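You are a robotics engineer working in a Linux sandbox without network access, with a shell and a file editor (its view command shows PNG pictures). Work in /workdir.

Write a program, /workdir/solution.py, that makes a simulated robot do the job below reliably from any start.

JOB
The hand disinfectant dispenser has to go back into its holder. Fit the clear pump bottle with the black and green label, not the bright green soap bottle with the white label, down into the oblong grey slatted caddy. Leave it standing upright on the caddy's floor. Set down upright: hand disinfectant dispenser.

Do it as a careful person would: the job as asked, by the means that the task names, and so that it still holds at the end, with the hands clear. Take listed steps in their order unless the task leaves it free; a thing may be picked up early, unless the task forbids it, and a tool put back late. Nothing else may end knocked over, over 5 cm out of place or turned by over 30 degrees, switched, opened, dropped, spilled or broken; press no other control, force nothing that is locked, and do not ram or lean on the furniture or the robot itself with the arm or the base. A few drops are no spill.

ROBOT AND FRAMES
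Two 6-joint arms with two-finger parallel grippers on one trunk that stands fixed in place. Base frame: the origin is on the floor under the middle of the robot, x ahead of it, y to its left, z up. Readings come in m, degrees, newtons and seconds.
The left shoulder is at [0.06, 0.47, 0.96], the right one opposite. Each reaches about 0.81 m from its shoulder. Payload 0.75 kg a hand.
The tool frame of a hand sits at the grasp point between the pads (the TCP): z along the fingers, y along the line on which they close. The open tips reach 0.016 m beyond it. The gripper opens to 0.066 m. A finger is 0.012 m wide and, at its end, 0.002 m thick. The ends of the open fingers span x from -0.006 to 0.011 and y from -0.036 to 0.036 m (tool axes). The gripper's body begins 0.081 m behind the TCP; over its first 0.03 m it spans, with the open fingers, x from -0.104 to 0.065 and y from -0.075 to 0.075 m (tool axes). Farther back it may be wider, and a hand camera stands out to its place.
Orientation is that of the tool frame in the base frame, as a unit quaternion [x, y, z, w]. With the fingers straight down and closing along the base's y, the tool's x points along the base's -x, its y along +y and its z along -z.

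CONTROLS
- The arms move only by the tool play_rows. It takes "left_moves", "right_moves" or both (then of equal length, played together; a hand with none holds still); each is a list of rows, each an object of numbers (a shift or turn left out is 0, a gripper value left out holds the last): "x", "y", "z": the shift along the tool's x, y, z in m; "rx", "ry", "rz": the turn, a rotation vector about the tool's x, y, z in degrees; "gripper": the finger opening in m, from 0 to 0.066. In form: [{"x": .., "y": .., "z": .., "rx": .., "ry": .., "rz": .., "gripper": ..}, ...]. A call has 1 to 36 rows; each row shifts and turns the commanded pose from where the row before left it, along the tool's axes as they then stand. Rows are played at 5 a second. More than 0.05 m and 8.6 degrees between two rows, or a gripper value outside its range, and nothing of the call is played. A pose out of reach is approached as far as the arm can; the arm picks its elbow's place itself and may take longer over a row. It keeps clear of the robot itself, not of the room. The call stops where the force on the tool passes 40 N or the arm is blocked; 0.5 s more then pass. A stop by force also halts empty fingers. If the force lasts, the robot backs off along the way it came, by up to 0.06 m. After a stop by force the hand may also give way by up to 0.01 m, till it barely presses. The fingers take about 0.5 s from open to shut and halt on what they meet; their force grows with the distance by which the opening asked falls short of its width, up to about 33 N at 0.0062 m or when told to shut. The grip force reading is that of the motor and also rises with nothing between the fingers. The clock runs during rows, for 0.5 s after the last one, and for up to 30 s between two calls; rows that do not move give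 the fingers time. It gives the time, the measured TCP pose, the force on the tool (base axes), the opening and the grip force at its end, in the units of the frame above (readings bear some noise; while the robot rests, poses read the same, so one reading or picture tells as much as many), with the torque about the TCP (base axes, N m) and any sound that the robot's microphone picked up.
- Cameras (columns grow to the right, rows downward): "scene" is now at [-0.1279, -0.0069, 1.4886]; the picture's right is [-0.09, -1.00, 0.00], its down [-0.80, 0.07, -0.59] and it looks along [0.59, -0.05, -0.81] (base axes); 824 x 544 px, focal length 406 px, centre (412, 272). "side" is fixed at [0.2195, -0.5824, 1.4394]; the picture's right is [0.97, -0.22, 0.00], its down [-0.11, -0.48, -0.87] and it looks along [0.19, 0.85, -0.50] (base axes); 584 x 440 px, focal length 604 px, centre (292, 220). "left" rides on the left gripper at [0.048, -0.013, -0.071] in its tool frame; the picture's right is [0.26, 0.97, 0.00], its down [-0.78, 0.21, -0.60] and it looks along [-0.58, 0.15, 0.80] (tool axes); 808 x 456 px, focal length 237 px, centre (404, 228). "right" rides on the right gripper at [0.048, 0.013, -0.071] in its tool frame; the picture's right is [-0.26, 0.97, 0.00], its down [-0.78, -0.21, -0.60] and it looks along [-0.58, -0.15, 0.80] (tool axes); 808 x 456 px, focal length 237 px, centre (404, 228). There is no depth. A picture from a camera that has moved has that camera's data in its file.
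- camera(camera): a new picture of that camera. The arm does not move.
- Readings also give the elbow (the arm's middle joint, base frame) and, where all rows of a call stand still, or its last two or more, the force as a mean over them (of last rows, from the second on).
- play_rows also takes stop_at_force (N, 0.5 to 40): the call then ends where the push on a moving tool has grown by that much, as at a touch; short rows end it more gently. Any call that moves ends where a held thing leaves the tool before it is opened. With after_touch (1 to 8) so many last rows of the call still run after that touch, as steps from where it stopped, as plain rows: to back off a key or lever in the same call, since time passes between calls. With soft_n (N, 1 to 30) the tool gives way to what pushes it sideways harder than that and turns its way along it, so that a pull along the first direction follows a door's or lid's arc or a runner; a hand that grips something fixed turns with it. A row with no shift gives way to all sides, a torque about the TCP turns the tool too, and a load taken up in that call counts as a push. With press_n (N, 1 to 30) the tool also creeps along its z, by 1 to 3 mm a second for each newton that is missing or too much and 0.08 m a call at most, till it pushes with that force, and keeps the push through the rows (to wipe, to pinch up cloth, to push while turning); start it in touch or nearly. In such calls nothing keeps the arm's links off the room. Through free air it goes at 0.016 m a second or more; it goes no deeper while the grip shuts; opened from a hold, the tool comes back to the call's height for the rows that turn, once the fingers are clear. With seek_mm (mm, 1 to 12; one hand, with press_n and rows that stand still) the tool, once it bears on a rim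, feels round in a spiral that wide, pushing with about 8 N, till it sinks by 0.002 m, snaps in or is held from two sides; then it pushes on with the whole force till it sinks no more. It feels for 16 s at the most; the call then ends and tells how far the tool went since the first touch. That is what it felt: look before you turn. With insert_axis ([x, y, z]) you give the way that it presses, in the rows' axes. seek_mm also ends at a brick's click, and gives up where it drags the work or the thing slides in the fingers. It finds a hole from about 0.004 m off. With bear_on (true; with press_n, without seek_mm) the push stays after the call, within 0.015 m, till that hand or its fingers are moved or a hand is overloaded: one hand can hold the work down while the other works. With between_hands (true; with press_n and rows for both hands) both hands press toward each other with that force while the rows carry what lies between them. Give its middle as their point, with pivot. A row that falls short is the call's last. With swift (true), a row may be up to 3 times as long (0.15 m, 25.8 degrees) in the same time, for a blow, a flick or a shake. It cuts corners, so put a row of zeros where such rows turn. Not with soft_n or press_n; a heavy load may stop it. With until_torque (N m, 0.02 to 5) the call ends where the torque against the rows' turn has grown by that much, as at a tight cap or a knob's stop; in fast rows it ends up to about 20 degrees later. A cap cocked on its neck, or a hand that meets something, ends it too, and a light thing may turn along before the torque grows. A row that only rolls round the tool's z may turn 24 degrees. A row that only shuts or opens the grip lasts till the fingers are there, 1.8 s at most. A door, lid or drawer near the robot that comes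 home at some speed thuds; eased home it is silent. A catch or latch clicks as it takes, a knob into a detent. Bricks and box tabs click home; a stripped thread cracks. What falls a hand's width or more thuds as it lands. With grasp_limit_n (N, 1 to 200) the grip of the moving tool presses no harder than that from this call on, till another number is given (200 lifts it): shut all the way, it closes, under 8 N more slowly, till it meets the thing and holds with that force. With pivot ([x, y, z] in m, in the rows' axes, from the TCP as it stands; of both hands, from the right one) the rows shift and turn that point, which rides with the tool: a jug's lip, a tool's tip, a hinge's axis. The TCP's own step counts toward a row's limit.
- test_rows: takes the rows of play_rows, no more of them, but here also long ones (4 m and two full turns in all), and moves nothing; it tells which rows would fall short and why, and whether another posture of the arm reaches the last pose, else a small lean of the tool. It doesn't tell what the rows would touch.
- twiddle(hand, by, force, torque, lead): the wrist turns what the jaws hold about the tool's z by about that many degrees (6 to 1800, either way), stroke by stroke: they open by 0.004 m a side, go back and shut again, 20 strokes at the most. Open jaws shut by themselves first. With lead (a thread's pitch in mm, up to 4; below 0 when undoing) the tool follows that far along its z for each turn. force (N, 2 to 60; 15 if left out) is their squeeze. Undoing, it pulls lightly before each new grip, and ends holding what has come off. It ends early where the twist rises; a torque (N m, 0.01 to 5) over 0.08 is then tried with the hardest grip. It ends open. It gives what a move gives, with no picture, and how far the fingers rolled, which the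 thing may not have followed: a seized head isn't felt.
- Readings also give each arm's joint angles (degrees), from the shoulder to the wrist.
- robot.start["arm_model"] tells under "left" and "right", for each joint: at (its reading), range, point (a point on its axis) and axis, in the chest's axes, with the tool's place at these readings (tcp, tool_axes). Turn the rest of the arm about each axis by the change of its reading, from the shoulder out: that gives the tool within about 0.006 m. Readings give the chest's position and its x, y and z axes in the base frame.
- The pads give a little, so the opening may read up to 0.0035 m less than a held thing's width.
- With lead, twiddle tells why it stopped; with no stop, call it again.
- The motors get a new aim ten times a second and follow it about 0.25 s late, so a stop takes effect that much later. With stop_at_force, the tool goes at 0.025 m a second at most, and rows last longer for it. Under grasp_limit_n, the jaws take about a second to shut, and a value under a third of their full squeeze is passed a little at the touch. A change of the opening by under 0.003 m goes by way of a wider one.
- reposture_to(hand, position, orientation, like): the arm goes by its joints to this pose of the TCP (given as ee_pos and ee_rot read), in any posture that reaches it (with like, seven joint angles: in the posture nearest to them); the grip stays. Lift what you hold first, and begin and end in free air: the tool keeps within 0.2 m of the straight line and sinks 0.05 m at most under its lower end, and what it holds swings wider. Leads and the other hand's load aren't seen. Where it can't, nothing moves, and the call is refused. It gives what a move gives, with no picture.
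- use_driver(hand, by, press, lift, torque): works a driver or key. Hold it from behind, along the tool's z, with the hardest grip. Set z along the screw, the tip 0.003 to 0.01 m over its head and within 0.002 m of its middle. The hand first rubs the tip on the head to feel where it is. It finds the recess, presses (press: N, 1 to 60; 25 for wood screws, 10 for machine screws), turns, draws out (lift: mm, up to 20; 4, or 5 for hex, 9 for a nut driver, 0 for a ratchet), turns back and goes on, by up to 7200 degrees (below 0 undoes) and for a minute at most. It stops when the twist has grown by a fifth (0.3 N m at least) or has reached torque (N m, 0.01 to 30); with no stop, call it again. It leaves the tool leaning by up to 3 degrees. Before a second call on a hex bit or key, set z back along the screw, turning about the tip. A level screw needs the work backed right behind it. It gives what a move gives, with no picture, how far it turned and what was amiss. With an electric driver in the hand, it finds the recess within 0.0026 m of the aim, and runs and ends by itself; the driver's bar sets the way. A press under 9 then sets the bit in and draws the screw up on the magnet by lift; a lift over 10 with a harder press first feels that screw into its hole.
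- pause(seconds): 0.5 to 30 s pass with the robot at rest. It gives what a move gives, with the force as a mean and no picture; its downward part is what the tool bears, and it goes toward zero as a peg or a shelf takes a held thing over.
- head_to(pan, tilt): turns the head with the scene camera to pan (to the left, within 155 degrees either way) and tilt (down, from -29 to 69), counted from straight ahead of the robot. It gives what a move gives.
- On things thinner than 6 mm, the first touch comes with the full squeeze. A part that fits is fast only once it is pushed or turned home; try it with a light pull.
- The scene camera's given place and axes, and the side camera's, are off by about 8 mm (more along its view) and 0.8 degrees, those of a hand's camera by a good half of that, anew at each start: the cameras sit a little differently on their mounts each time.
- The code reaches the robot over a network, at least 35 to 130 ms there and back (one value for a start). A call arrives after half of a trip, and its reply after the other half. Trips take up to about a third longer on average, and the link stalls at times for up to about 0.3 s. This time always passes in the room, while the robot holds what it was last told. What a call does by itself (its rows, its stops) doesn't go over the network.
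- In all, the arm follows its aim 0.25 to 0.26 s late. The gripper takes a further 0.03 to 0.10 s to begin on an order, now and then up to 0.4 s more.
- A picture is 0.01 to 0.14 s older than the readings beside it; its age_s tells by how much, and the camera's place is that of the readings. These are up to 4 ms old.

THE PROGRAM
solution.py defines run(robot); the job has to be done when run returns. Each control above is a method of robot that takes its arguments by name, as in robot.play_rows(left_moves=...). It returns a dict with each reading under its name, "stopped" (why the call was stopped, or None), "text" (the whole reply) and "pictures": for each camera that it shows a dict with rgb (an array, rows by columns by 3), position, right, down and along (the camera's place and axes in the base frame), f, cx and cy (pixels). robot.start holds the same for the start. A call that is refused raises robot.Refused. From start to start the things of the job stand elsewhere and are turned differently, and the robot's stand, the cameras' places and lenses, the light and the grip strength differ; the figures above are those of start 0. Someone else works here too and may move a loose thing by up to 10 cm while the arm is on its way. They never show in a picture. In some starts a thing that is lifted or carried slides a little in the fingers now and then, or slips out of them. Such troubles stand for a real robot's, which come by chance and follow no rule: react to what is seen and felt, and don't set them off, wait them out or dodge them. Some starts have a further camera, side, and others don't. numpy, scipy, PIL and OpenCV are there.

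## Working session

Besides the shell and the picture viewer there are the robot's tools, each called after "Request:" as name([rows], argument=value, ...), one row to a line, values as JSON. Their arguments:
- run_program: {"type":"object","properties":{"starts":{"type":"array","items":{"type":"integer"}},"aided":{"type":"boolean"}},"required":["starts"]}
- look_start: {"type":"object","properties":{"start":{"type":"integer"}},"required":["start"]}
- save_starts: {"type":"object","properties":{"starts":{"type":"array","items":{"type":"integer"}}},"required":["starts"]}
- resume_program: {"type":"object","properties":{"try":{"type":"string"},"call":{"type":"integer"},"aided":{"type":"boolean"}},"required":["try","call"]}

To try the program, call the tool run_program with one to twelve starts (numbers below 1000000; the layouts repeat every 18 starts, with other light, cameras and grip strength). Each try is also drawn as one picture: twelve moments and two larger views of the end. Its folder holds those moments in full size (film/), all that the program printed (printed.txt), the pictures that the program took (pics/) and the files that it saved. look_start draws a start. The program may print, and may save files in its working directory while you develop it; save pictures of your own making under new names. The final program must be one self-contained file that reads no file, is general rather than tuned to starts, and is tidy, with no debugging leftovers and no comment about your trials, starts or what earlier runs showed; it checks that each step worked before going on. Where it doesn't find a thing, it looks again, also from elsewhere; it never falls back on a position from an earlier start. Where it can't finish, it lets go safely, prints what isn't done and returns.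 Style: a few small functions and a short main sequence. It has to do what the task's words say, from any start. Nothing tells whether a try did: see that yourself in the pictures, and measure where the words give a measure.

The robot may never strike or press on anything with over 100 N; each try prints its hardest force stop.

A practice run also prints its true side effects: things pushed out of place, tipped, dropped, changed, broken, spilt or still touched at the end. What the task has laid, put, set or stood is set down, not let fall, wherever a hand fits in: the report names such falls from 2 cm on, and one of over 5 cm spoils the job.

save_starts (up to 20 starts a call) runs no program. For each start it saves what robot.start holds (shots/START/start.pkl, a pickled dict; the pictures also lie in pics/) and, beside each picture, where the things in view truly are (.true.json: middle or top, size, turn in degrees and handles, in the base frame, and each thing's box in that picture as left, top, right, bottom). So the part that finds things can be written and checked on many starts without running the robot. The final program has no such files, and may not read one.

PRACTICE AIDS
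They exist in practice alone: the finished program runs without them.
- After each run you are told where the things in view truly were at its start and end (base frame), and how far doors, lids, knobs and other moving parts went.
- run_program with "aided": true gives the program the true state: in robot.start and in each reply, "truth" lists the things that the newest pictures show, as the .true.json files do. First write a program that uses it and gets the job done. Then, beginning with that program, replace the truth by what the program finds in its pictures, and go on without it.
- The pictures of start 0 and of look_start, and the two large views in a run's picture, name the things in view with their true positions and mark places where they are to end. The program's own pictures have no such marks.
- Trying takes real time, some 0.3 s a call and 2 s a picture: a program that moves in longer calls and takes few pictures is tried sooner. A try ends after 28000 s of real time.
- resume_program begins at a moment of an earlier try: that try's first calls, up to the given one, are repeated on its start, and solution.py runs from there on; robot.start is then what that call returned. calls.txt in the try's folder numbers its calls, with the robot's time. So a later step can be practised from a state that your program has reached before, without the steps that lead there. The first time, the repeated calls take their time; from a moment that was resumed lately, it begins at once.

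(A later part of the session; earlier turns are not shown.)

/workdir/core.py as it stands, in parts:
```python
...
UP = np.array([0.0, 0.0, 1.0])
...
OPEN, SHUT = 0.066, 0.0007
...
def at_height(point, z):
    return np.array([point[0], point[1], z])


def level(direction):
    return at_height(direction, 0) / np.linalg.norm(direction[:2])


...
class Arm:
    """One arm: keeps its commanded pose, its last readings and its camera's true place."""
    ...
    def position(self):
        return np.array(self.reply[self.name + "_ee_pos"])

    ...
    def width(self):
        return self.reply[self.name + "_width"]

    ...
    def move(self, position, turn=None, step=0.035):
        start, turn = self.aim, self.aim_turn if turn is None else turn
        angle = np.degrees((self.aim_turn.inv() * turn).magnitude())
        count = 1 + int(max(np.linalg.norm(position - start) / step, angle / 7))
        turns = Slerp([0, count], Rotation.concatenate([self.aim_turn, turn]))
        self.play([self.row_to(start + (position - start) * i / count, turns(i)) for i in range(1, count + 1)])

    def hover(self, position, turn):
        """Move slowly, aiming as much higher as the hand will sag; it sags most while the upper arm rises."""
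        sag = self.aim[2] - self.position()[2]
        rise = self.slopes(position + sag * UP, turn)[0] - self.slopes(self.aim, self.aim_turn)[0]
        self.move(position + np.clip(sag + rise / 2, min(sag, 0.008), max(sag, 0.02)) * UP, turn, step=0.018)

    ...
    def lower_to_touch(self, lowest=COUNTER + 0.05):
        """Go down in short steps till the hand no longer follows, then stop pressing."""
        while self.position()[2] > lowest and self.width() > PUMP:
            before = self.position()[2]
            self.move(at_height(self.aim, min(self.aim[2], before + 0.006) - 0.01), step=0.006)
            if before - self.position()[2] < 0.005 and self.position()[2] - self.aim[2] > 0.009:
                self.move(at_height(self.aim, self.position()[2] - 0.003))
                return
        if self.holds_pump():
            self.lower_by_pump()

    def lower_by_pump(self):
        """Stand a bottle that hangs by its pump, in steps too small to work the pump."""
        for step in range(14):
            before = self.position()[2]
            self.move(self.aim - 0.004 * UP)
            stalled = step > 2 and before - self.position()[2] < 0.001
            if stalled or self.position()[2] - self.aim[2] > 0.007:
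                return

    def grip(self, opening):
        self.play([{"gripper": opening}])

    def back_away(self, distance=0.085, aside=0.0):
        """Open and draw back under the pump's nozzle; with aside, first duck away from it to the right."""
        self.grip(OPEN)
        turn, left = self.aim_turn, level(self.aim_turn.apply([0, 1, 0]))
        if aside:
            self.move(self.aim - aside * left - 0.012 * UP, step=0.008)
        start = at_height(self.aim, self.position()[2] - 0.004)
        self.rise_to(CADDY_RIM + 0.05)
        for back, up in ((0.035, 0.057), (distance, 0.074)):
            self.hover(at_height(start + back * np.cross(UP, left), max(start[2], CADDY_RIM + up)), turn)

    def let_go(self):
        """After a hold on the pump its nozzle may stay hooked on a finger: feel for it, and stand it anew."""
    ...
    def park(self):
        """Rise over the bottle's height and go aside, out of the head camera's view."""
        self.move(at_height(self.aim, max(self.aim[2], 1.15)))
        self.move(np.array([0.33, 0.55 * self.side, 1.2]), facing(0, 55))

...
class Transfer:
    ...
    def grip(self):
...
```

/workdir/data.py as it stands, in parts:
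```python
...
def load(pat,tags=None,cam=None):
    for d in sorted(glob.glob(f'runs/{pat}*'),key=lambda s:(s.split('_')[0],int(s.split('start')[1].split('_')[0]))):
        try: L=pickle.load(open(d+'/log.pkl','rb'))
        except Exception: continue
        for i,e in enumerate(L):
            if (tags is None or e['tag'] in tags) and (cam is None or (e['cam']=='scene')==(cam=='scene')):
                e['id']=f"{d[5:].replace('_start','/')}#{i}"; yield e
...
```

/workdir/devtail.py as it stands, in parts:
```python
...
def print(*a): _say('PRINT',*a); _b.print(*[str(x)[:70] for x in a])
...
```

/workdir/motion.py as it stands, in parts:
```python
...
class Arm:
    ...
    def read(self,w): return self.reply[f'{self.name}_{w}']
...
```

View /workdir/pics/h235.png

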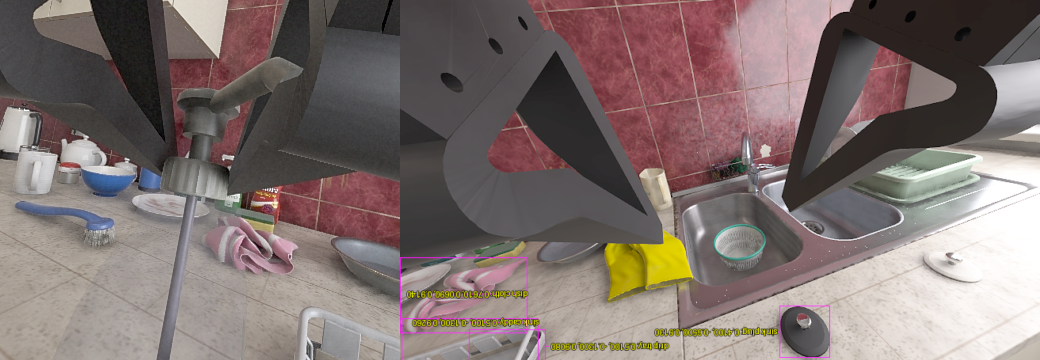

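```bash
cd /workdir && python - <<'E'
s=open('core.py').read()
def rep(a,b):
    global s
    assert s.count(a)==1,a
    s=s.replace(a,b)
a=s.index('    def lower_by_pump('); b=s.index('    def grip(self, opening)')
s=s[:a]+'''    def creep_down(self, lowest):
        """Go down till the hand is held up, in steps too small to work the pump."""
        heights = [self.position()[2]]
        while lowest < heights[-1] < self.aim[2] + 0.007:
            self.move(self.aim - 0.004 * UP)
            heights.append(self.position()[2])
            if len(heights) > 5 and heights[-4] - heights[-1] < 0.0045:
                return

'''+s[b:]
rep("            self.lower_by_pump()\n","            self.creep_down(lowest)\n")
rep('''        self.grip(OPEN)
        turn, left = self.aim_turn, level(self.aim_turn.apply([0, 1, 0]))
        if aside:
            self.move(self.aim - aside * left - 0.012 * UP, step=0.008)
''','''        turn, left, under = self.aim_turn, level(self.aim_turn.apply([0, 1, 0])), self.position()[2] - 0.011
        self.grip(OPEN)
        if aside:
            self.creep_down(under)
            self.move(self.aim - aside * left - 0.004 * UP, step=0.008)
            self.creep_down(under)
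''')
open('core.py','w').write(s)
E
cat > mkrel.py <<'E'
# builds release.py: resume harness for recorded pump holds (prints try and call of each)
import pickle,re,numpy as np
T={(0.4572,0.1234):[0.456,0.125,1.078]}
for d,k in [('052_start235',-1),('052_start241',-1),('051_start254',-1),('051_start247',-1),('050_start254',-1),('046_start246',-1),('046_start254',-1),('047_start254',-1),('047_start238',-1),('045_start238',-1),('045_start254',-1),('026_start221',0),('026_start221',1)]:
    M=pickle.load(open(f'runs/{d}/moves.pkl','rb')); N=[int(l.split()[0]) for l in open(f'runs/{d}/say.txt') if ' err [' in l]
    i=[i for i in range(1,len(M)) if M[i][8]<.0245 and .04<M[i-1][8]<.06][k]
    T[tuple(M[i][4][:2])]=M[i][2].round(4).tolist(); print(d,N[i],M[i][8],end='; ')
open('release.py','w').write('''

_AIMS=%r
def _run(robot):
    arm=min([Arm(robot,n) for n in('left','right')],key=lambda a:a.width())
    arm.aim=np.array(_AIMS[min(_AIMS,key=lambda k:np.linalg.norm(arm.position()[:2]-k))])
    arm.hover(at_height(arm.aim,arm.position()[2]+.003),arm.aim_turn)
    try: arm.lower_to_touch(); arm.let_go(); arm.park()
    except (Stuck,Trouble) as e: print(e)
'''%T)
E
python mkrel.py; cat core.py devtail.py release.py > solution.py
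```

```text
052_start235 64 0.022; 052_start241 16 0.0222; 051_start254 182 0.0221; 051_start247 128 0.0194; 050_start254 218 0.0167; 046_start246 17 0.0129; Traceback (most recent call last):
  File "/workdir/mkrel.py", line 6, in <module>
    i=[i for i in range(1,len(M)) if M[i][8]<.0245 and .04<M[i-1][8]<.06][k]
      ~~~~~~~~~~~~~~~~~~~~~~~~~~~~~~~~~~~~~~~~~~~~~~~~~~~~~~~~~~~~~~~~~~~^^^
IndexError: list index out of range
cat: release.py: No such file or directory
```

```bash
cd /workdir && ls && cat core.py
```

```text
aided.py
blind.py
brief.sh
core.py
core_v1.py
core_v2.py
core_v3.py
core_v4.py
core_v5.py
core_v6.py
core_v7.py
core_v8.py
crops.py
data.py
devlog.py
devtail.py
hold.py
hook.py
inject.py
mkrel.py
mont.py
motion.py
old
ov.py
pics
reach.py
runs
shots
sl.sh
solution.py
stale.py
start0
stretch.py
summ.py
t1.py
t10.py
t11.py
t12.py
t13.py
t14.py
t15.py
t16.py
t17.py
t18.py
t19.py
t2.py
t20.py
t21.py
t22.py
t23.py
t24.py
t25.py
t26.py
t27.py
t28.pkl
t28.py
t3.py
t30.py
t31.py
t32.py
t33.py
t34.pkl
t34.py
t35.py
t36.py
t37.py
t38.py
t39.py
t4.py
t40.pkl
t40.py
t41.py
t42.py
t43.py
t44.pkl
t44.py
t45.py
t46.py
t5.py
t6.py
t7.py
t8.py
t9.py
topple.py
tr.sh
unhook.py
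vis.py
"""Stand the hand disinfectant dispenser upright in the grey caddy.

Things are found by fitting their outlines to the pictures. A pose is
[x, y, z, yaw, lean, lean] in metres and degrees, taken at the middle of the foot.
"""
from collections import namedtuple
from functools import partial
from heapq import nlargest
from itertools import product
from operator import itemgetter

import cv2
import numpy as np
from scipy.ndimage import map_coordinates
from scipy.optimize import least_squares
from scipy.spatial.transform import Rotation, Slerp

UP = np.array([0.0, 0.0, 1.0])
COUNTER, CADDY_FLOOR, CADDY_RIM = 0.9, 0.907, 0.949
GRIP = 0.081                    # height of the grip over the bottle's foot
COLLAR = 0.134                  # height of the pump's collar over the bottle's foot
HALF_DEPTH = 0.024              # height of the bottle's axis when it has fallen over
CARRY = CADDY_RIM + 0.113       # height of the hand while it carries the bottle
OPEN, SHUT = 0.066, 0.0007
PUMP = 0.0245                   # fingers closer than this hold the pump, or nothing
LINK, HAND = 0.303, 0.2         # lengths of an arm's links, and from its wrist to the grasp point
REACH = 0.595                   # from the shoulder to the wrist
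EASY_REACH = 0.575              # a straighter arm reads its joints' friction as a large force

Plan = namedtuple("Plan", "arm heading pitch spot end_heading into_caddy")


class Trouble(Exception):
    """A step did not go as it should."""


class Stuck(Exception):
    """There is no safe way to go on."""


# ---------------------------------------------------------------- shapes

def wrap(angle):
    return (angle + 180) % 360 - 180


def ahead(heading):
    return np.array([np.cos(np.radians(heading)), np.sin(np.radians(heading)), 0.0])


def facing(heading, pitch):
    """Tool orientation with the fingers pitched down and closing level."""
    return Rotation.from_euler("ZY", [heading, 90 + pitch], degrees=True)


def at_height(point, z):
    return np.array([point[0], point[1], z])


def level(direction):
    return at_height(direction, 0) / np.linalg.norm(direction[:2])


def axes_of(pose):
    return Rotation.from_euler("ZYX", pose[[3, 5, 4]], degrees=True).as_matrix()


def is_lying(pose):
    return abs(pose[4]) > 45


def to_base(points, pose):
    return points @ axes_of(pose).T + pose[:3]


def to_local(point, pose):
    return (point[:3] - pose[:3]) @ axes_of(pose)


def oval(a, b, z, power=2.0):
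    turn = (np.arange(40) + 0.5) * np.pi / 20
    c, s = np.cos(turn), np.sin(turn)
    r = (abs(c) ** power + abs(s) ** power) ** (-1 / power)
    return np.stack([a * r * c, b * r * s, np.full(40, z)], -1)


def oblong(a, b, z, slope=0.0, corner=0.016):
    points = oval(corner, corner, z)
    points += np.sign(points) * [a - corner, b - corner, 0]
    return points + slope * points[:, 1:2] * UP


def bottle_shape():
    """The bottle's dark parts, each convex: the liquid and strips of the label."""
    liquid = [oval(0.0345 * k, 0.023 * k, z, 2.8) for k, z in ((0.92, -0.001), (1, 0.016), (1, 0.048))]
    x = np.array([-0.032, -0.025, -0.012, 0.004, 0.018])
    y = -0.0235 * (1 - abs(x / 0.035) ** 2.8) ** (1 / 2.8)
    label = [np.array([[x[j] * k, y[j] * k, z] for j in (i, i + 1) for k, z in ((1, 0.04), (0.97, 0.096))])
             for i in range(4)]
    return [np.concatenate(liquid)] + label


BOTTLE = bottle_shape()
CADDY = [np.concatenate([oblong(0.1025, 0.051, 0.035, -0.2), oblong(0.1, 0.049, 0.016), oblong(0.096, 0.047, 0)])]
RIM = [oblong(0.098, 0.047, 0.036, -0.21)]
FINGERTIPS = [np.array([[9, 33, 16], [-1, 33, 16], [9, 34, 16], [-6.6, 33, -12], [13, 33, -12], [15, 45.4, -12]])
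              * [0.001, 0.001 * side, 0.001] for side in (1, -1)]


# ---------------------------------------------------------------- seeing

def sample(image, pixels):
    return map_coordinates(image, [pixels[..., 1], pixels[..., 0]], order=1, mode="nearest")


def edge_cue(image, pixels, steps):
    return sample(image, pixels - steps) - sample(image, pixels + steps)


def line_cue(image, pixels, steps):
    steps = 3 * steps / np.linalg.norm(steps, axis=-1, keepdims=True)
    return sample(image, pixels) - np.maximum(sample(image, pixels - steps), sample(image, pixels + steps))


class View:
    """A picture with its camera."""

    def __init__(self, picture):
        self.rgb = cv2.GaussianBlur(np.asarray(picture["rgb"], np.float32), (0, 0), 0.8)
        self.position = np.array(picture["position"], float)
        self.axes = np.array([picture["right"], picture["down"], picture["along"]], float)
        self.f, self.centre = picture["f"], np.array([picture["cx"], picture["cy"]]) - 0.5

    def project(self, points):
        local = (points - self.position) @ self.axes.T
        return self.centre + self.f * local[..., :2] / np.maximum(local[..., 2:], 0.01)

    def scale(self, pose):
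        return self.f / np.linalg.norm(pose[:3] - self.position)

    def colours(self, points):
        return np.stack([sample(self.rgb[..., c], self.project(points)) for c in range(3)], -1)

    def balanced(self, near, radius):
        """Red, green and blue as shares of the counter's colour around a place."""
        around = np.concatenate([oval(r, r, 0) for r in (radius, 0.8 * radius)]) + near[:3]
        return np.moveaxis((self.rgb + 3) / (np.median(self.colours(around), 0) + 3), -1, 0)

    def dark_edges(self, near, radius=0.075):
        """Cue for the edge of what is black or green, as the bottle is."""
        red, green, blue = self.balanced(near, radius)
        tone = np.minimum((red + blue) / 2, red + blue - green)
        return partial(edge_cue, -np.log(np.maximum(tone, 0.33) + 0.25) / 0.35)

    def grey_edges(self, near):
        """Cue for the edge of what is bluer than the beige counter, as the caddy is."""
        red, _, blue = self.balanced(near, 0.15)
        return partial(edge_cue, np.clip(np.log((blue + 0.05) / (red + 0.05)) / 0.12, 0, 1.2))

    def bright_lines(self):
        """Cue for a thin light line, as the caddy's rim is."""
        return partial(line_cue, np.log(self.rgb[..., 2] + 20) / 0.1)


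def look(robot, camera):
    return View(robot.camera(camera=camera)["pictures"][camera])


def outline(view, shape, pose, count=90):
    """Points of a shape that lie on its outline in a view, and their outward directions there."""
    pixels = [view.project(to_base(part, pose)).astype(np.float32) for part in shape]
    corners = [cv2.convexHull(p, returnPoints=False)[:, 0] for p in pixels]
    hulls = [p[c] for p, c in zip(pixels, corners)]
    gap = max(cv2.arcLength(hull, True) for hull in hulls) / count
    points, normals = [], []
    for part, corner, hull in zip(shape, corners, hulls):
        sides = np.roll(hull, -1, 0) - hull
        ends = np.r_[0, np.cumsum(np.linalg.norm(sides, axis=1))]
        for along in np.arange(gap / 2, ends[-1], gap):
            i = np.searchsorted(ends, along) - 1
            length = ends[i + 1] - ends[i]
            share, normal = (along - ends[i]) / length, np.array([sides[i, 1], -sides[i, 0]]) / length
            beside = tuple(map(float, hull[i] + share * sides[i] + 0.5 * normal))
            if all(cv2.pointPolygonTest(other, beside, False) < 0 for other in hulls):
                points.append((1 - share) * part[corner[i]] + share * part[corner[(i + 1) % len(corner)]])
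                normals.append(normal)
    return np.array(points), np.array(normals)


def contrast(cue, pixels, steps):
    """How well an outline matches: 1 where all of it is a clear edge."""
    return np.clip(cue(pixels, steps), -0.3, 1).mean(-1)


def best(scored):
    return max(scored, key=itemgetter(0))


def search(view, cue, shape, pose, radius, step=0.005, heights=(0,)):
    """Shift a shape over a grid; gives the best match and its pose."""
    points, normals = outline(view, shape, pose, 40)
    span = np.arange(-radius, radius + step / 2, step)
    shifts = np.array(list(product(span, span, heights)))
    pixels = view.project(to_base(points, pose) + shifts[:, None])
    matches = contrast(cue, pixels, 0.9 * step * view.scale(pose) * normals)
    return matches.max(), pose + np.r_[shifts[matches.argmax()], 0, 0, 0]


def nearest_edges(cue, pixels, normals, reach):
    """The strongest edge across the outline at each of its points, and how clear it is."""
    steps = np.arange(-reach, reach + 0.01, 0.25)
    lines = pixels[:, None] + steps[:, None] * normals[:, None]
    slopes = cue(lines, normals[:, None])
    peak = (slopes * (1 - 0.3 * (steps / reach) ** 2)).argmax(1)
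    weights = np.clip(slopes[np.arange(len(peak)), peak] / 0.4, 0, 1) * (abs(steps[peak]) < reach - 0.3)
    return pixels + steps[peak, None] * normals, weights


def fit(view, cue, shape, pose, spread, reaches=(0.008, 0.006, 0.004, 0.003, 0.003)):
    """Draw a shape's outline onto the edges near it; spread tells how unsure each number of the pose is."""
    first, moves = pose, np.diag(spread)[np.flatnonzero(spread)]
    change = np.zeros(len(moves))
    for reach in np.maximum(2.5, np.array(reaches) * view.scale(pose)):
        points, normals = outline(view, shape, pose)
        edges, weights = nearest_edges(cue, view.project(to_base(points, pose)), normals, reach)

        def misfit(trial):
            off = ((view.project(to_base(points, first + trial @ moves)) - edges) * normals).sum(1)
            return np.r_[0.7 * weights * off / (1 + (3 * off / reach) ** 2) ** 0.375, trial]

        change = least_squares(misfit, change, method="lm").x
        pose = first + change @ moves
    points, normals = outline(view, shape, pose)
    return contrast(cue, view.project(to_base(points, pose)), max(1.5, 0.003 * view.scale(pose)) * normals), pose


def find_caddy(view):
    """The caddy is sought by its tint and pinned down by its rim."""
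    tint, rim = view.grey_edges(np.array([0.48, 0.0, COUNTER])), view.bright_lines()
    guesses = [search(view, tint, CADDY, np.array([x, y, COUNTER, yaw, 0, 0]), 0.12, 0.008)
               for x, y, yaw in product((0.36, 0.58), (-0.3, -0.06, 0.18), range(42, 139, 12))]
    _, rough = best(search(view, rim, RIM, guess + [0, 0, 0, turn, 0, 0], 0.018, 0.002)
                    for (_, guess), turn in product(nlargest(6, guesses, itemgetter(0)), (-4, 0, 4)))
    match, pose = fit(view, rim, RIM, rough, [0.02, 0.02, 0, 15, 0, 0], (0.005, 0.004, 0.004))
    return pose if match + search(view, tint, CADDY, pose, 0, 0.008)[0] > 0.7 else None


def fit_stance(view, near, lean):
    """The best match near a place for the bottle, standing (lean 0) or lying (lean 90 or -90), turned any way."""
    cue, lying = view.dark_edges(near), abs(lean) / 90
    feet = {yaw: near[:3] + lying * (HALF_DEPTH * UP - 0.03 * ahead(yaw - lean)) for yaw in range(0, 360, 20)}
    guesses = [search(view, cue, BOTTLE, np.r_[foot, yaw, lean, 0], 0.045) for yaw, foot in feet.items()]
    return best(fit(view, cue, BOTTLE, guess, [0.02, 0.02, 0, 40, 0, 20 * lying])
                for _, guess in nlargest(10, guesses, itemgetter(0)))


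def find_bottle(view, caddy):
    """The bottle's pose: standing in the caddy, or standing or lying on the counter."""
    cue = view.dark_edges(np.array([0.45, 0.1, COUNTER]), 0.14)
    _, rough = best(search(view, cue, BOTTLE, np.array([x, y, COUNTER, yaw, 0, 0]), 0.12, 0.008)
                    for x, y, yaw in product((0.34, 0.58), (-0.3, -0.06, 0.18, 0.42), range(0, 360, 45)))
    inside = gap_to(caddy, rough) < 0
    fits = [fit_stance(view, at_height(rough, CADDY_FLOOR if inside else COUNTER), lean)
            for lean in ((0,) if inside else (0, 90, -90))]
    match, pose = best((match * (0.94 if is_lying(pose) else 1), pose) for match, pose in fits)
    return pose if match > 0.6 else None


def gap_to(caddy, point):
    """Level distance from the caddy's outline; below zero inside it."""
    beyond = abs(to_local(point, caddy)[:2]) - [0.103, 0.052]
    return np.linalg.norm(np.maximum(beyond, 0)) + min(beyond.max(), 0)


def patch(pose, a, b):
    """Points that fill an oval of a surface."""
    return to_base(np.concatenate([oval(a * k, b * k, 0, 3) for k in np.arange(0.1, 1.05, 0.1)]), pose)


def is_bare(view, points):
    """Whether a surface is of one colour at all these points."""
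    colours = view.colours(points) + 3
    return abs(np.log(colours / np.median(colours, 0))).max() < 0.42


def stands_in(view, caddy, bottle):
    _, pose = fit(view, view.dark_edges(bottle), BOTTLE, bottle, [0.02, 0.02, 0, 10, 0, 15])
    return max(abs(pose[4:])) < 12 and all(abs(to_local(pose, caddy)[:2]) < [0.065, 0.024])


# ---------------------------------------------------------------- moving

class Arm:
    """One arm: keeps its commanded pose, its last readings and its camera's true place."""

    def __init__(self, robot, name):
        self.robot, self.name, self.reply = robot, name, robot.start
        self.side = 1 if name == "left" else -1
        self.shoulder = np.add(robot.start["chest position"], robot.start["arm_model"][name]["point"][1])
        self.aim, self.aim_turn = self.position(), self.turn()
        self.camera_error = (0, np.zeros(6))
        self.misses = 0

    def position(self):
        return np.array(self.reply[self.name + "_ee_pos"])

    def turn(self):
        return Rotation.from_quat(self.reply[self.name + "_ee_rot"])

    def width(self):
        return self.reply[self.name + "_width"]

    def holds_pump(self):
        return SHUT < self.width() <= PUMP

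    def wrist(self, position, turn):
        return position - HAND * turn.apply(UP) - self.shoulder

    def slopes(self, position, turn):
        """How steeply the upper arm and the forearm rise in a pose, in radians."""
        wrist = self.wrist(position, turn)
        span = np.linalg.norm(wrist)
        return np.arcsin(wrist[2] / span) + np.array([1, -1]) * np.arccos(min(span / (2 * LINK), 1))

    def ease(self, position, turn):
        """1 for a comfortable pose, less near the arm's limits, below 0 beyond them."""
        wrist, rise = self.wrist(position, turn), self.slopes(position, turn)[1]
        span = np.linalg.norm(wrist)
        if not 0.18 < span < REACH:
            return -1
        x, y, z = turn.inv().apply(np.cos(rise) * level(wrist) + np.sin(rise) * UP)
        bend, twist = np.degrees([np.arctan2(np.hypot(x, y), z), np.arctan2(abs(y), -x)])
< truncated lines 421-558 >
... 0.11) for place in places)
        if ease > 0:
            yield ease - (35 - pitch) / 25 - abs(skew) / 12, arm, heading, pitch


def plans_into_caddy(arms, bottle, caddy, spots):
    for merit, arm, heading, pitch in grasps(arms, bottle, (35, 30), (0,)):
        for spot, slant in product(spots, (0, 5, 10, 15)):
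            end_heading = caddy[3] - 90 - arm.side * (90 - slant)
            ease = ease_at(arm, spot, end_heading, pitch)
            if ease > 0.1 and abs(end_heading - heading) < 170:
                cost = slant / 30 + 5 * np.linalg.norm(spot - spots[0])
                yield merit + min(ease, 0.7) - cost, Plan(arm, heading, pitch, spot, end_heading, True)


def free_stops(view, bottle, caddy):
    """Places on the counter with nothing near them but the bottle itself."""
    for x, y in product(np.linspace(bottle[0], caddy[0] - 0.06, 3), caddy[1] + np.arange(0.15, 0.46, 0.05)):
        stop = np.array([x, y, COUNTER, 0, 0, 0])
        around = patch(stop, 0.06, 0.06)
        around = around[np.linalg.norm(around - bottle[:3], axis=1) > 0.06]
        if gap_to(caddy, stop) > 0.08 and is_bare(view, around):
            yield stop[:3]


def plans_via_counter(arms, placers, view, bottle, caddy, spots):
    """Ways to stand the bottle on bare counter so that one of the placers can take it on into the caddy."""
    ways = list(grasps(arms, bottle, (35, 30, 25), (0, -10, 10, -20, 20)))
    for stop, end_heading in product(free_stops(view, bottle, caddy), range(-90, 91, 15)):
        onward = [merit for merit, _ in plans_into_caddy(placers, np.r_[stop, end_heading, 0, 0], caddy, spots)]
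        for merit, arm, heading, pitch in ways if onward else ():
            ease = ease_at(arm, stop, end_heading, pitch)
            if ease > 0 and abs(end_heading - heading) < 170:
                cost = np.linalg.norm(stop - bottle[:3]) + abs(end_heading - heading) / 500
                yield merit + ease + max(onward) - cost, Plan(arm, heading, pitch, stop, end_heading, False)


def free_spots(view, caddy):
    """Places on the caddy's floor, clear of what lies in it, the best first."""
    middle, *others = [to_base(np.array([along, -0.003, CADDY_FLOOR - COUNTER]), caddy)
                       for along in (0, 0.012, -0.012, 0.025)]
    in_sight = 0.005 * ahead(caddy[3] - 90)
    return [spot for spot in others if is_bare(view, patch(np.r_[spot + in_sight, caddy[3:]], 0.048, 0.01))] + [middle]


def choose_plan(arms, view, bottle, caddy):
    """Straight into the caddy if that can be, and rather by an arm that has not missed twice."""
    spots = free_spots(view, caddy)
    for placers in ([arm for arm in arms if arm.misses < 2], arms):
        plans = list(plans_into_caddy(placers, bottle, caddy, spots))
        plans = plans or list(plans_via_counter(arms, placers, view, bottle, caddy, spots))
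        if plans:
            return best(plans)[1]
    raise Trouble("no arm can take the bottle to the caddy")


def plans_to_stand_up(arms, bottle):
    """Ways to take the lying bottle's collar from above and swing it up over its foot, each with its merit."""
    heading, collar = bottle[3] - bottle[4], to_base(COLLAR * UP, bottle)
    top = at_height(to_base(0.025 * UP, bottle), COUNTER + COLLAR + 0.02)
    shares = np.linspace(0, 1, 5)
    places = [collar + (top - collar) * [share, share, np.sqrt(share)] for share in shares]
    for arm, pitch, roll, turn in product(arms, (75, 90, 105), (0, -13, 13, -26, 26), range(-120, 121, 20)):
        take = Rotation.from_rotvec(np.radians(roll) * ahead(heading)) * facing(heading, pitch)
        turns = Slerp([0, 1], Rotation.concatenate([take, facing(heading + turn, max(pitch - 85, 0))]))
        swing = list(zip(places, turns(shares)))
        ease = min(arm.ease(*pose) for pose in swing)
        if ease > 0:
            yield min(ease, 0.8) + pitch / 100 - abs(roll) / 80 - abs(turn) / 400, (arm, swing)


# ---------------------------------------------------------------- the steps

def views(robot, arms):
    """Views of the counter: from the head in several directions, then from each hand."""
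    for pan, tilt in ((3, 45), (25, 50), (-20, 50), (3, 55)):
        robot.head_to(pan=pan, tilt=tilt)
        yield look(robot, "scene")
    for arm in arms:
        arm.move(np.array([0.28, 0.1 * arm.side, 1.15]), facing(0, 80))
        view = arm.look()
        arm.park()
        yield view


def survey(robot, arms):
    """Find the caddy and the bottle, looking from elsewhere if need be."""
    caddy = None
    for view in views(robot, arms):
        seen = find_caddy(view)
        caddy = caddy if seen is None else seen
        bottle = None if caddy is None else find_bottle(view, caddy)
        if bottle is not None:
            return view, bottle, caddy
    raise Trouble("the bottle or the caddy is not in sight")


def sight_from_hand(arm, expected, leeway, leans=(3, 2)):
    """The bottle's pose as the hand's camera sees it, if it shows near the expected one."""
    view = arm.look()
    cue = view.dark_edges(expected)
    _, rough = search(view, cue, BOTTLE, expected, leeway, heights=(-0.008, 0, 0.008))
    match, pose = fit(view, cue, BOTTLE, rough, [0.03, 0.03, 0.012, 8, *leans])
    return pose if match > 0.4 and abs(pose[3] - expected[3]) < 22 else None


def sight_from_head(view, expected, least_match):
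    """Where the head camera sees the foot of the held bottle, taking its height as known."""
    cue = view.dark_edges(expected)
    match, pose = fit(view, cue, BOTTLE, search(view, cue, BOTTLE, expected, 0.05)[1], [0.02, 0.02, 0, 4, 2, 5])
    return pose[:3] if match > least_match else None


class Transfer:
    """One go at taking the bottle to the spot of a plan."""

    def __init__(self, robot, plan, bottle, caddy):
        self.robot, self.plan, self.arm, self.bottle, self.caddy = robot, plan, plan.arm, bottle, caddy
        self.spot, self.end_heading, self.skew = plan.spot, plan.end_heading, plan.heading - bottle[3]
        self.width = None           # the fingers' opening on the bottle's body
        self.to_foot = None         # from the hand's reading to where the head camera has the bottle's foot
        self.way = []               # the poses passed with the bottle in hand

    def approach(self):
        """Close in on the bottle, looking again at each stage, till it is between the fingers."""
        arm, bottle, pitch = self.arm, self.bottle, self.plan.pitch

        def grip_point(back=0.0, up=0.0):
            place = to_base(0.06 * UP, bottle) - back * ahead(bottle[3] + self.skew)
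            return at_height(place, self.bottle[2] + GRIP + up)

        stages = ((0.1, 0.145, 60, 0.06), (0.085, 0.03, pitch + 7, 0.035), (0.048, 0.012, pitch + 3, 0.02))
        for back, up, steep, leeway in stages:
            for _ in range(3):
                arm.move(grip_point(back, up), facing(bottle[3] + self.skew, steep))
                bottle = sight_from_hand(arm, np.r_[bottle[:4], 0, 0], leeway)
                if bottle is None:
                    raise Trouble("the bottle is not where it was seen")
                if up > 0.1 or abs((grip_point() - arm.position()) @ ahead(bottle[3] + self.skew + 90)) < back / 7:
                    break
        arm.move(grip_point(-0.003), facing(bottle[3] + self.skew, pitch), step=0.012)
        arm.rise_to(grip_point()[2])

    def grip(self):
        arm = self.arm
        arm.grip(0)
        if not 0.041 < arm.width() < 0.059:
            raise Trouble("the fingers did not close on the bottle's body")
        expected = np.r_[arm.position()[:2], self.bottle[2:]]
        if np.linalg.norm(expected - self.bottle) < 0.04:
            expected = self.bottle
        foot = sight_from_head(self.follow_caddy()[0], expected, 0.58)
        self.to_foot = (expected[:3] if foot is None else foot) - arm.position()
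        self.width, self.way = arm.width(), [(at_height(arm.aim, CARRY), arm.aim_turn)]

    def holds_well(self):
        return self.arm.width() > min(self.width, 0.0475) - 0.0025

    def check_hold(self):
        if not self.holds_well():
            raise Trouble("the bottle slid in the fingers")

    def follow_caddy(self):
        """Look from the head and move the spot along with the caddy; gives the view and whether it showed."""
        view = look(self.robot, "scene")
        caddy = find_caddy(view)
        if caddy is not None and self.plan.into_caddy:
            self.spot = to_base(to_local(self.spot, self.caddy), caddy)
            self.end_heading += caddy[3] - self.caddy[3]
        self.caddy = self.caddy if caddy is None else caddy
        return view, caddy is not None

    def carry_to(self, place):
        """Go there in short legs, feeling after each that the bottle is still held."""
        start, turn = self.way[-1]
        end = at_height(place, CARRY)
        turns = Slerp([0, 1], Rotation.concatenate([turn, facing(self.end_heading, self.plan.pitch)]))
        for share in np.linspace(0, 1, 2 + int(np.linalg.norm(end - start) / 0.055))[len(self.way) > 1:]:
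            reach = EASY_REACH if share < 1 else 2 * LINK
            self.way.append((self.arm.drawn_in(start + share * (end - start), turns(share), reach), turns(share)))
            self.arm.hover(*self.way[-1])
            self.check_hold()

    def locate_foot(self):
        """The held bottle's foot. Its depth in the head camera's view is unsure, so the arm's reckoning counts too."""
        view, caddy_seen = self.follow_caddy()
        reckoned = self.arm.position() + self.to_foot
        seen = sight_from_head(view, np.r_[reckoned, self.end_heading - self.skew, 0, 0], 0.5)
        if seen is None or not caddy_seen:
            raise self.arm.miss("the bottle is not seen over the caddy")
        ray = (seen - view.position) / np.linalg.norm(seen - view.position)
        return seen + np.clip((reckoned - seen) @ ray, -0.015, 0.018) * ray

    def centre(self):
        """Shift the bottle till it is seen over its spot; gives how far its foot hangs under the hand."""
        arm = self.arm
        for _ in range(5):
            to_foot = self.locate_foot() - arm.position()
            along, across, _ = (self.spot - to_foot - arm.aim) @ axes_of(self.caddy)
            if abs(along) < 0.014 and abs(across) < 0.004:
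                return -to_foot[2]
            self.carry_to(arm.aim + axes_of(self.caddy) @ [along * (abs(along) > 0.012), across, 0])
        raise arm.miss("the bottle does not come over the caddy")

    def set_down(self):
        arm, hang = self.arm, self.centre() if self.plan.into_caddy else -self.to_foot[2]
        arm.lower_to_touch()
        self.check_hold()
        if self.plan.into_caddy and arm.position()[2] - hang > CADDY_FLOOR + 0.024:
            raise arm.miss("the bottle stopped short of the caddy's floor")

    def put_back(self):
        """Stand the bottle on the last clear place of its way, or in the caddy if it has slid into it."""
        arm = self.arm
        clear = [stage for stage in self.way if gap_to(self.caddy, stage[0]) > 0.055]
        place, turn = (self.way[:1] + clear)[-1]
        if self.holds_well():
            arm.hover(at_height(arm.aim, CARRY + 0.01), arm.aim_turn)
        elif gap_to(self.caddy, (self.way[-2][0] + self.way[-1][0]) / 2 + self.to_foot) < 0:
            place = self.caddy[:3] - self.to_foot + 0.02 * ahead(self.caddy[3])
            turn = facing(self.end_heading, self.plan.pitch)
        arm.hover(at_height(place, arm.position()[2] + 0.003), turn)
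        arm.lower_to_touch()

    def check_upright(self):
        """A lean across the caddy shows only from the hand."""
        foot = at_height(self.arm.position() + 0.085 * ahead(self.end_heading), CADDY_FLOOR)
        pose = sight_from_hand(self.arm, np.r_[foot, self.end_heading - self.skew, 0, 0], 0.025, leans=(10, 2))
        if pose is None or abs(pose[4]) > 14:
            raise Trouble("the bottle is not seen upright")

    def run(self):
        """Tells whether the bottle was set down in the caddy."""
        done = attempt(self.approach, self.grip, lambda: self.carry_to(self.spot - self.to_foot), self.set_down)
        if not done and self.way and self.arm.width() > SHUT:
            attempt(self.put_back) or attempt(self.arm.lower_to_touch)
        attempt(self.arm.let_go) or self.arm.let_go()
        done = done and self.plan.into_caddy and attempt(self.check_upright)
        self.arm.park()
        return done


def swing_up(arm, bottle, swing):
    """Take the lying bottle by its collar, turn it upright and set it on the counter."""
    take = swing[0][1]
    lookout = to_base(0.02 * UP, bottle) - 0.075 * take.apply(UP)
    x, y, _ = lookout - arm.shoulder
    untwisted = facing(np.degrees(np.arctan2(y, x)), 75)
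    for turn in (untwisted, take):
        arm.move(lookout + 0.12 * UP, turn)
    arm.move(lookout)
    bottle = sight_from_hand(arm, bottle, 0.04, leans=(8, 10))
    if bottle is None:
        raise Trouble("the fallen bottle is not where it was seen")
    collar = to_base(COLLAR * UP, bottle)
    collar[2] = max(COUNTER + HALF_DEPTH, collar[2] - 0.012)
    arm.hover(collar - 0.075 * take.apply(UP), take)
    arm.move(collar, step=0.012)
    arm.lower_to_touch(collar[2] - 0.002)
    arm.grip(0)
    if not 0.012 < arm.width() < 0.044:
        raise Trouble("the fingers did not close on the bottle's collar")
    for pose in swing[1:]:
        arm.hover(*pose)
    arm.lower_to_touch()


def stand_up(arms, bottle):
    plans = list(plans_to_stand_up(arms, bottle))
    if not plans:
        raise Trouble("no arm reaches the fallen bottle")
    arm, swing = best(plans)[1]
    attempt(lambda: swing_up(arm, bottle, swing))
    attempt(arm.let_go) or arm.let_go()
    arm.park()


def attempt(*steps):
    """Take steps in turn till one goes wrong; tells whether all went well."""
    try:
        for step in steps:
            step()
    except Trouble as trouble:
        print("Trouble:", trouble)
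        return False
    return True


def run(robot):
    arms = [Arm(robot, name) for name in ("left", "right")]
    try:
        for arm in arms:
            arm.calibrate(robot.start["pictures"][arm.name])
            arm.park()
        view, bottle, caddy = survey(robot, arms)
        for _ in range(8):
            placed = False
            if is_lying(bottle):
                stand_up(arms, bottle)
            else:
                placed = Transfer(robot, choose_plan(arms, view, bottle, caddy), bottle, caddy).run()
            view, bottle, caddy = survey(robot, arms)
            if placed and stands_in(view, caddy, bottle):
                print("The dispenser stands in the caddy.")
                return
        print("Not done: the dispenser could not be set down in the caddy.")
    except (Trouble, Stuck, robot.Refused) as trouble:
        print("Not done: the dispenser is not seen standing in the caddy, as", trouble)
```

```bash
cd /workdir && cat mkrel.py; echo ------; cat hook.py; echo ------; cat devtail.py; echo -----; cat tr.sh; echo ----; cat t46.py; ls runs 2>/dev/null | tail -20
```

```text
# builds release.py: resume harness for recorded pump holds (prints try and call of each)
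import pickle,re,numpy as np
T={(0.4572,0.1234):[0.456,0.125,1.078]}
for d,k in [('052_start235',-1),('052_start241',-1),('051_start254',-1),('051_start247',-1),('050_start254',-1),('046_start246',-1),('046_start254',-1),('047_start254',-1),('047_start238',-1),('045_start238',-1),('045_start254',-1),('026_start221',0),('026_start221',1)]:
    M=pickle.load(open(f'runs/{d}/moves.pkl','rb')); N=[int(l.split()[0]) for l in open(f'runs/{d}/say.txt') if ' err [' in l]
    i=[i for i in range(1,len(M)) if M[i][8]<.0245 and .04<M[i-1][8]<.06][k]
    T[tuple(M[i][4][:2])]=M[i][2].round(4).tolist(); print(d,N[i],M[i][8],end='; ')
open('release.py','w').write('''

_AIMS=%r
def _run(robot):
    arm=min([Arm(robot,n) for n in('left','right')],key=lambda a:a.width())
    arm.aim=np.array(_AIMS[min(_AIMS,key=lambda k:np.linalg.norm(arm.position()[:2]-k))])
    arm.hover(at_height(arm.aim,arm.position()[2]+.003),arm.aim_turn)
    try: arm.lower_to_touch(); arm.let_go(); arm.park()
    except (Stuck,Trouble) as e: print(e)
'''%T)
------


def _variant(arm,v):
    if v=='A':
        arm.grip(OPEN); arm.move(arm.aim-(arm.position()[2]-1.02)*UP,step=0.01)
    if v=='B':
        arm.grip(0.036); arm.lower_to_touch(1.04)
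        arm.grip(OPEN); arm.lower_to_touch(1.028)
    if v=='C':
        arm.grip(0.027); arm.lower_to_touch(1.04)
        arm.grip(OPEN); arm.lower_to_touch(1.028)
    if v=='I':
        R=arm.robot
        def step():
            R.truth.pop('hand disinfectant bottle',None)
            for c in (arm.name,'scene'):
                R.camera(camera=c); b=R.truth.get('hand disinfectant bottle')
                if b: return b['centre'][2]-arm.position()[2]
        first=step()
        while arm.position()[2]>1.035 and arm.position()[2]-arm.aim[2]<.012:
            arm.move(arm.aim-(.003 if arm.aim[2]-arm.position()[2]<.012 or 1 else .006)*UP)
            if step()-first>.0018: break
def _run(robot):
    arms=[Arm(robot,n) for n in('left','right')]
    rng=np.random.default_rng(int(abs(robot.start['left_ee_pos'][0])*1e4))
    for arm in arms: arm.calibrate(robot.start['pictures'][arm.name]); arm.park()
    view,bottle,caddy=survey(robot,arms)
    def tr(c):
        robot.truth.pop('hand disinfectant bottle',None)
        for c in (c,'scene'):
            robot.camera(camera=c); b=robot.truth.get('hand disinfectant bottle')
            if b: return np.r_[b['centre'],b['yaw'],b['tilt']]
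        return np.full(5,99.)
    for k in range(9):
        ways=[w for w in grasps(arms,bottle,(35,30),(0,)) if w[0]>.3]
        if not ways or gap_to(caddy,bottle)<.04: return
        back=[w for w in ways if abs(wrap(w[2]-bottle[3]))<90]
        ways=back if back and rng.random()<2 else ways
        _,arm,h,p=ways[rng.integers(len(ways))]
        T=Transfer(robot,Plan(arm,h,p,bottle[:3],h,False),bottle,caddy)
        if not attempt(T.approach,T.grip): return
        top=arm.drawn_in(at_height(arm.aim,CARRY+rng.uniform(-.005,.012)),arm.aim_turn,EASY_REACH); T.way.append((top,arm.aim_turn))
        play=arm.play; w=arm.width()
        def slip(rows):
            n=len(rows); i=n-1
            rows[0]['gripper']=w+.006; rows[i]['gripper']=0; play(rows+[{}]*2)
        arm.play=slip; arm.hover(top,arm.aim_turn); del arm.play
        w,z=arm.width(),arm.position()[2]; a=tr(arm.name)
        if arm.width()>SHUT: T.put_back()
        w=min(w,arm.width()); n0=robot.n
        if SHUT<w<PUMP: _variant(arm,VARIANT)
        z2=arm.position()[2]
        arm.let_go(); arm.park(); b=tr('scene')
        _say('TRIAL',VARIANT,arm.name[0],'back' if abs(wrap(h-bottle[3]))<90 else 'fore',p,'call',robot.n,'w %.1f z %.3f>%.3f up %.0f tilt %.0f'%(w*1e3,z,z2,(a[2]-.974)*1e3,a[4]),
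             '-> moved %.0f up %.0f tilt %.0f'%(np.linalg.norm((b-a)[:2])*1e3,(b[2]-.974)*1e3,b[4]),'n%d'%(robot.n-n0),'OK' if b[4]<3 and b[2]<.976 else 'BAD')
        if b[4]>3 or b[2]>.976: return
        bottle=np.r_[b[:2],COUNTER,b[3],0,0]
VARIANT='0'
------


import pickle as _pickle, inspect as _inspect, builtins as _b, time as _time
np.set_printoptions(suppress=True,linewidth=200,precision=3)
_f=None
def _say(*a):
    if _f: _b.print(*a,file=_f,flush=True)
def print(*a): _say('PRINT',*a); _b.print(*[str(x)[:70] for x in a])
class _Spy:
    def __init__(s,r):
        s._r=r; s.start=r.start; s.Refused=r.Refused; s.truth={}; s.log=[]; s.moves=[]; s.state={}
        if r.start.get('time_s',0)>1:
            s.start=dict(r.start); s.start.setdefault('arm_model',{'left': {'point': [[0.06, 0.47, -0.048], [0.06, 0.47, 0.0], [0.06, 0.47, 0.0], [0.1243, 0.393, 0.2889], [0.2505, 0.2418, 0.324], [0.3136, 0.1662, 0.3415], [0.3129, 0.167, 0.2368]]}, 'right': {'point': [[0.06, -0.47, -0.0481], [0.06, -0.47, 0.0], [0.06, -0.47, 0.0], [0.1383, -0.3306, 0.2608], [0.2327, -0.1623, 0.3132], [0.28, -0.0782, 0.3395], [0.2792, -0.0796, 0.2347]]}})
            s.start['pictures']={c:r.camera(camera=c)['pictures'][c] for c in('left','right')}
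        s._note('start',{},r.start)
    def _note(s,name,kw,rep):
        t=rep.get('truth') or []
        for t in (t if isinstance(t,list) else t.get('things',[])): s.truth[t['name']+('_top' if 'top' in t else '')]=t
        s.state={**s.state,**{k:v for k,v in rep.items() if k not in('pictures','truth','text','arm_model')}}
        s.n=s.__dict__.get('n',-1)+1
        tag=next((f.function for f in _inspect.stack(0) if f.function not in('_note','<lambda>','look','play','move','hover','follow_caddy','w','_play2','__init__','views')),'')
        if name=='play_rows':
            h='left' if 'left_moves' in kw else 'right'; a=_arms.get(h)
            s.moves.append((h,tag,a.aim.copy(),a.aim_turn.as_quat(),rep[h+'_ee_pos'],rep[h+'_ee_rot'],rep[h+'_joint angles'],a.shoulder,rep[h+'_width']))
            _say(s.n,f"{rep['time_s']}s",h[0],tag,np.array(rep[h+'_ee_pos']),'err',((np.array(rep[h+'_ee_pos'])-a.aim)*1000).round(),'F',np.round(rep[h+'_force']),'w',rep[h+'_width'])
        if rep.get('stopped'): _say('STOP',rep['stopped'])
        for l in rep['text'].split('\n'):
            if 'sound' in l or 'heard' in l: _say('SOUND',l)
        if name=='camera':
            s.log.append(dict(tag=tag,cam=kw['camera'],pic=rep['pictures'][kw['camera']],truth=dict(s.truth),state=s.state))
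            b=s.truth.get('hand disinfectant bottle'); c=s.truth.get('sink caddy')
            _say(s.n,'  PIC',len(s.log)-1,kw['camera'],tag,*(('true',b['centre'],b['yaw'],b['tilt']) if b else ()),*(('caddy',c['centre'][:2],c['yaw']) if c else ()))
        return rep
    def __getattr__(s,n):
        return lambda **kw: s._note(n,kw,getattr(s._r,n)(**kw))
_arms={}
def _trace(name,show):
    f=globals()[name]
    def w(*a,**k):
        r=f(*a,**k); show(a,r); return r
    globals()[name]=w
_run=run
def run(robot):
    global _f
    _f=open('say.txt','w'); R=_Spy(robot)
    init=Arm.__init__
    def i2(s,r,n): init(s,r,n); _arms[n]=s
    Arm.__init__=i2
    def onfit(a,r):
        k='bottle' if a[2] is BOTTLE else 'caddy' if a[2] is RIM else 'tips' if a[2] is FINGERTIPS else 'other'
        if R.log: R.log[-1].setdefault('fits',[]).append((k,r[0],r[1],a[0].position.copy()))
        if k=='bottle' and R.log[-1]['tag'] not in('survey','_run','look_closer'): _say('     fit',round(r[0],2),r[1])
    _trace('fit',onfit)
    _trace('find_bottle',lambda a,r:_say('     bottle',r,round(max(f[1] for f in R.log[-1]['fits'] if f[0]=='bottle'),2)))
    _trace('find_caddy',lambda a,r:_say('     caddy',r))
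    _trace('choose_plan',lambda a,r:_say('PLAN',r.arm.name,*[np.round(np.array(x,float),3) for x in r[1:]]))
    try: _run(R)
    finally: _pickle.dump(R.log,open('log.pkl','wb')); _pickle.dump(R.moves,open('moves.pkl','wb'))
-----
grep TRIAL runs/$1*/say.txt | sed 's/runs...._start//; s/.say.txt:TRIAL//' | awk '$9<24.5 || /BAD/'
----
import pickle,glob,numpy as np,sys
for d in sorted(glob.glob('runs/%s*'%sys.argv[1])):
    M=pickle.load(open(d+'/moves.pkl','rb')); o=[]
    for i,m in enumerate(M):
        if m[1]=='lower_by_pump': o.append('%.1f'%((M[i-1][4][2]-m[4][2])*1e3))
        elif o:
            p=M[i-1]
            print(d[-3:],p[0][0],'w%.0f'%(p[8]*1e3),*o,'z %.3f lag %d'%(p[4][2],(p[4][2]-p[2][2])*1e3),'| then',*['%d'%round((M[j][4][2]-p[4][2])*1e3) for j in range(i,min(i+4,len(M)))]); o=[]
046_start246
046_start254
047_start238
047_start241
047_start246
047_start254
048_start254
049_start241
050_start238
050_start241
050_start246
050_start254
051_start238
051_start241
051_start247
051_start254
052_start235
052_start241
052_start247
052_start254
```

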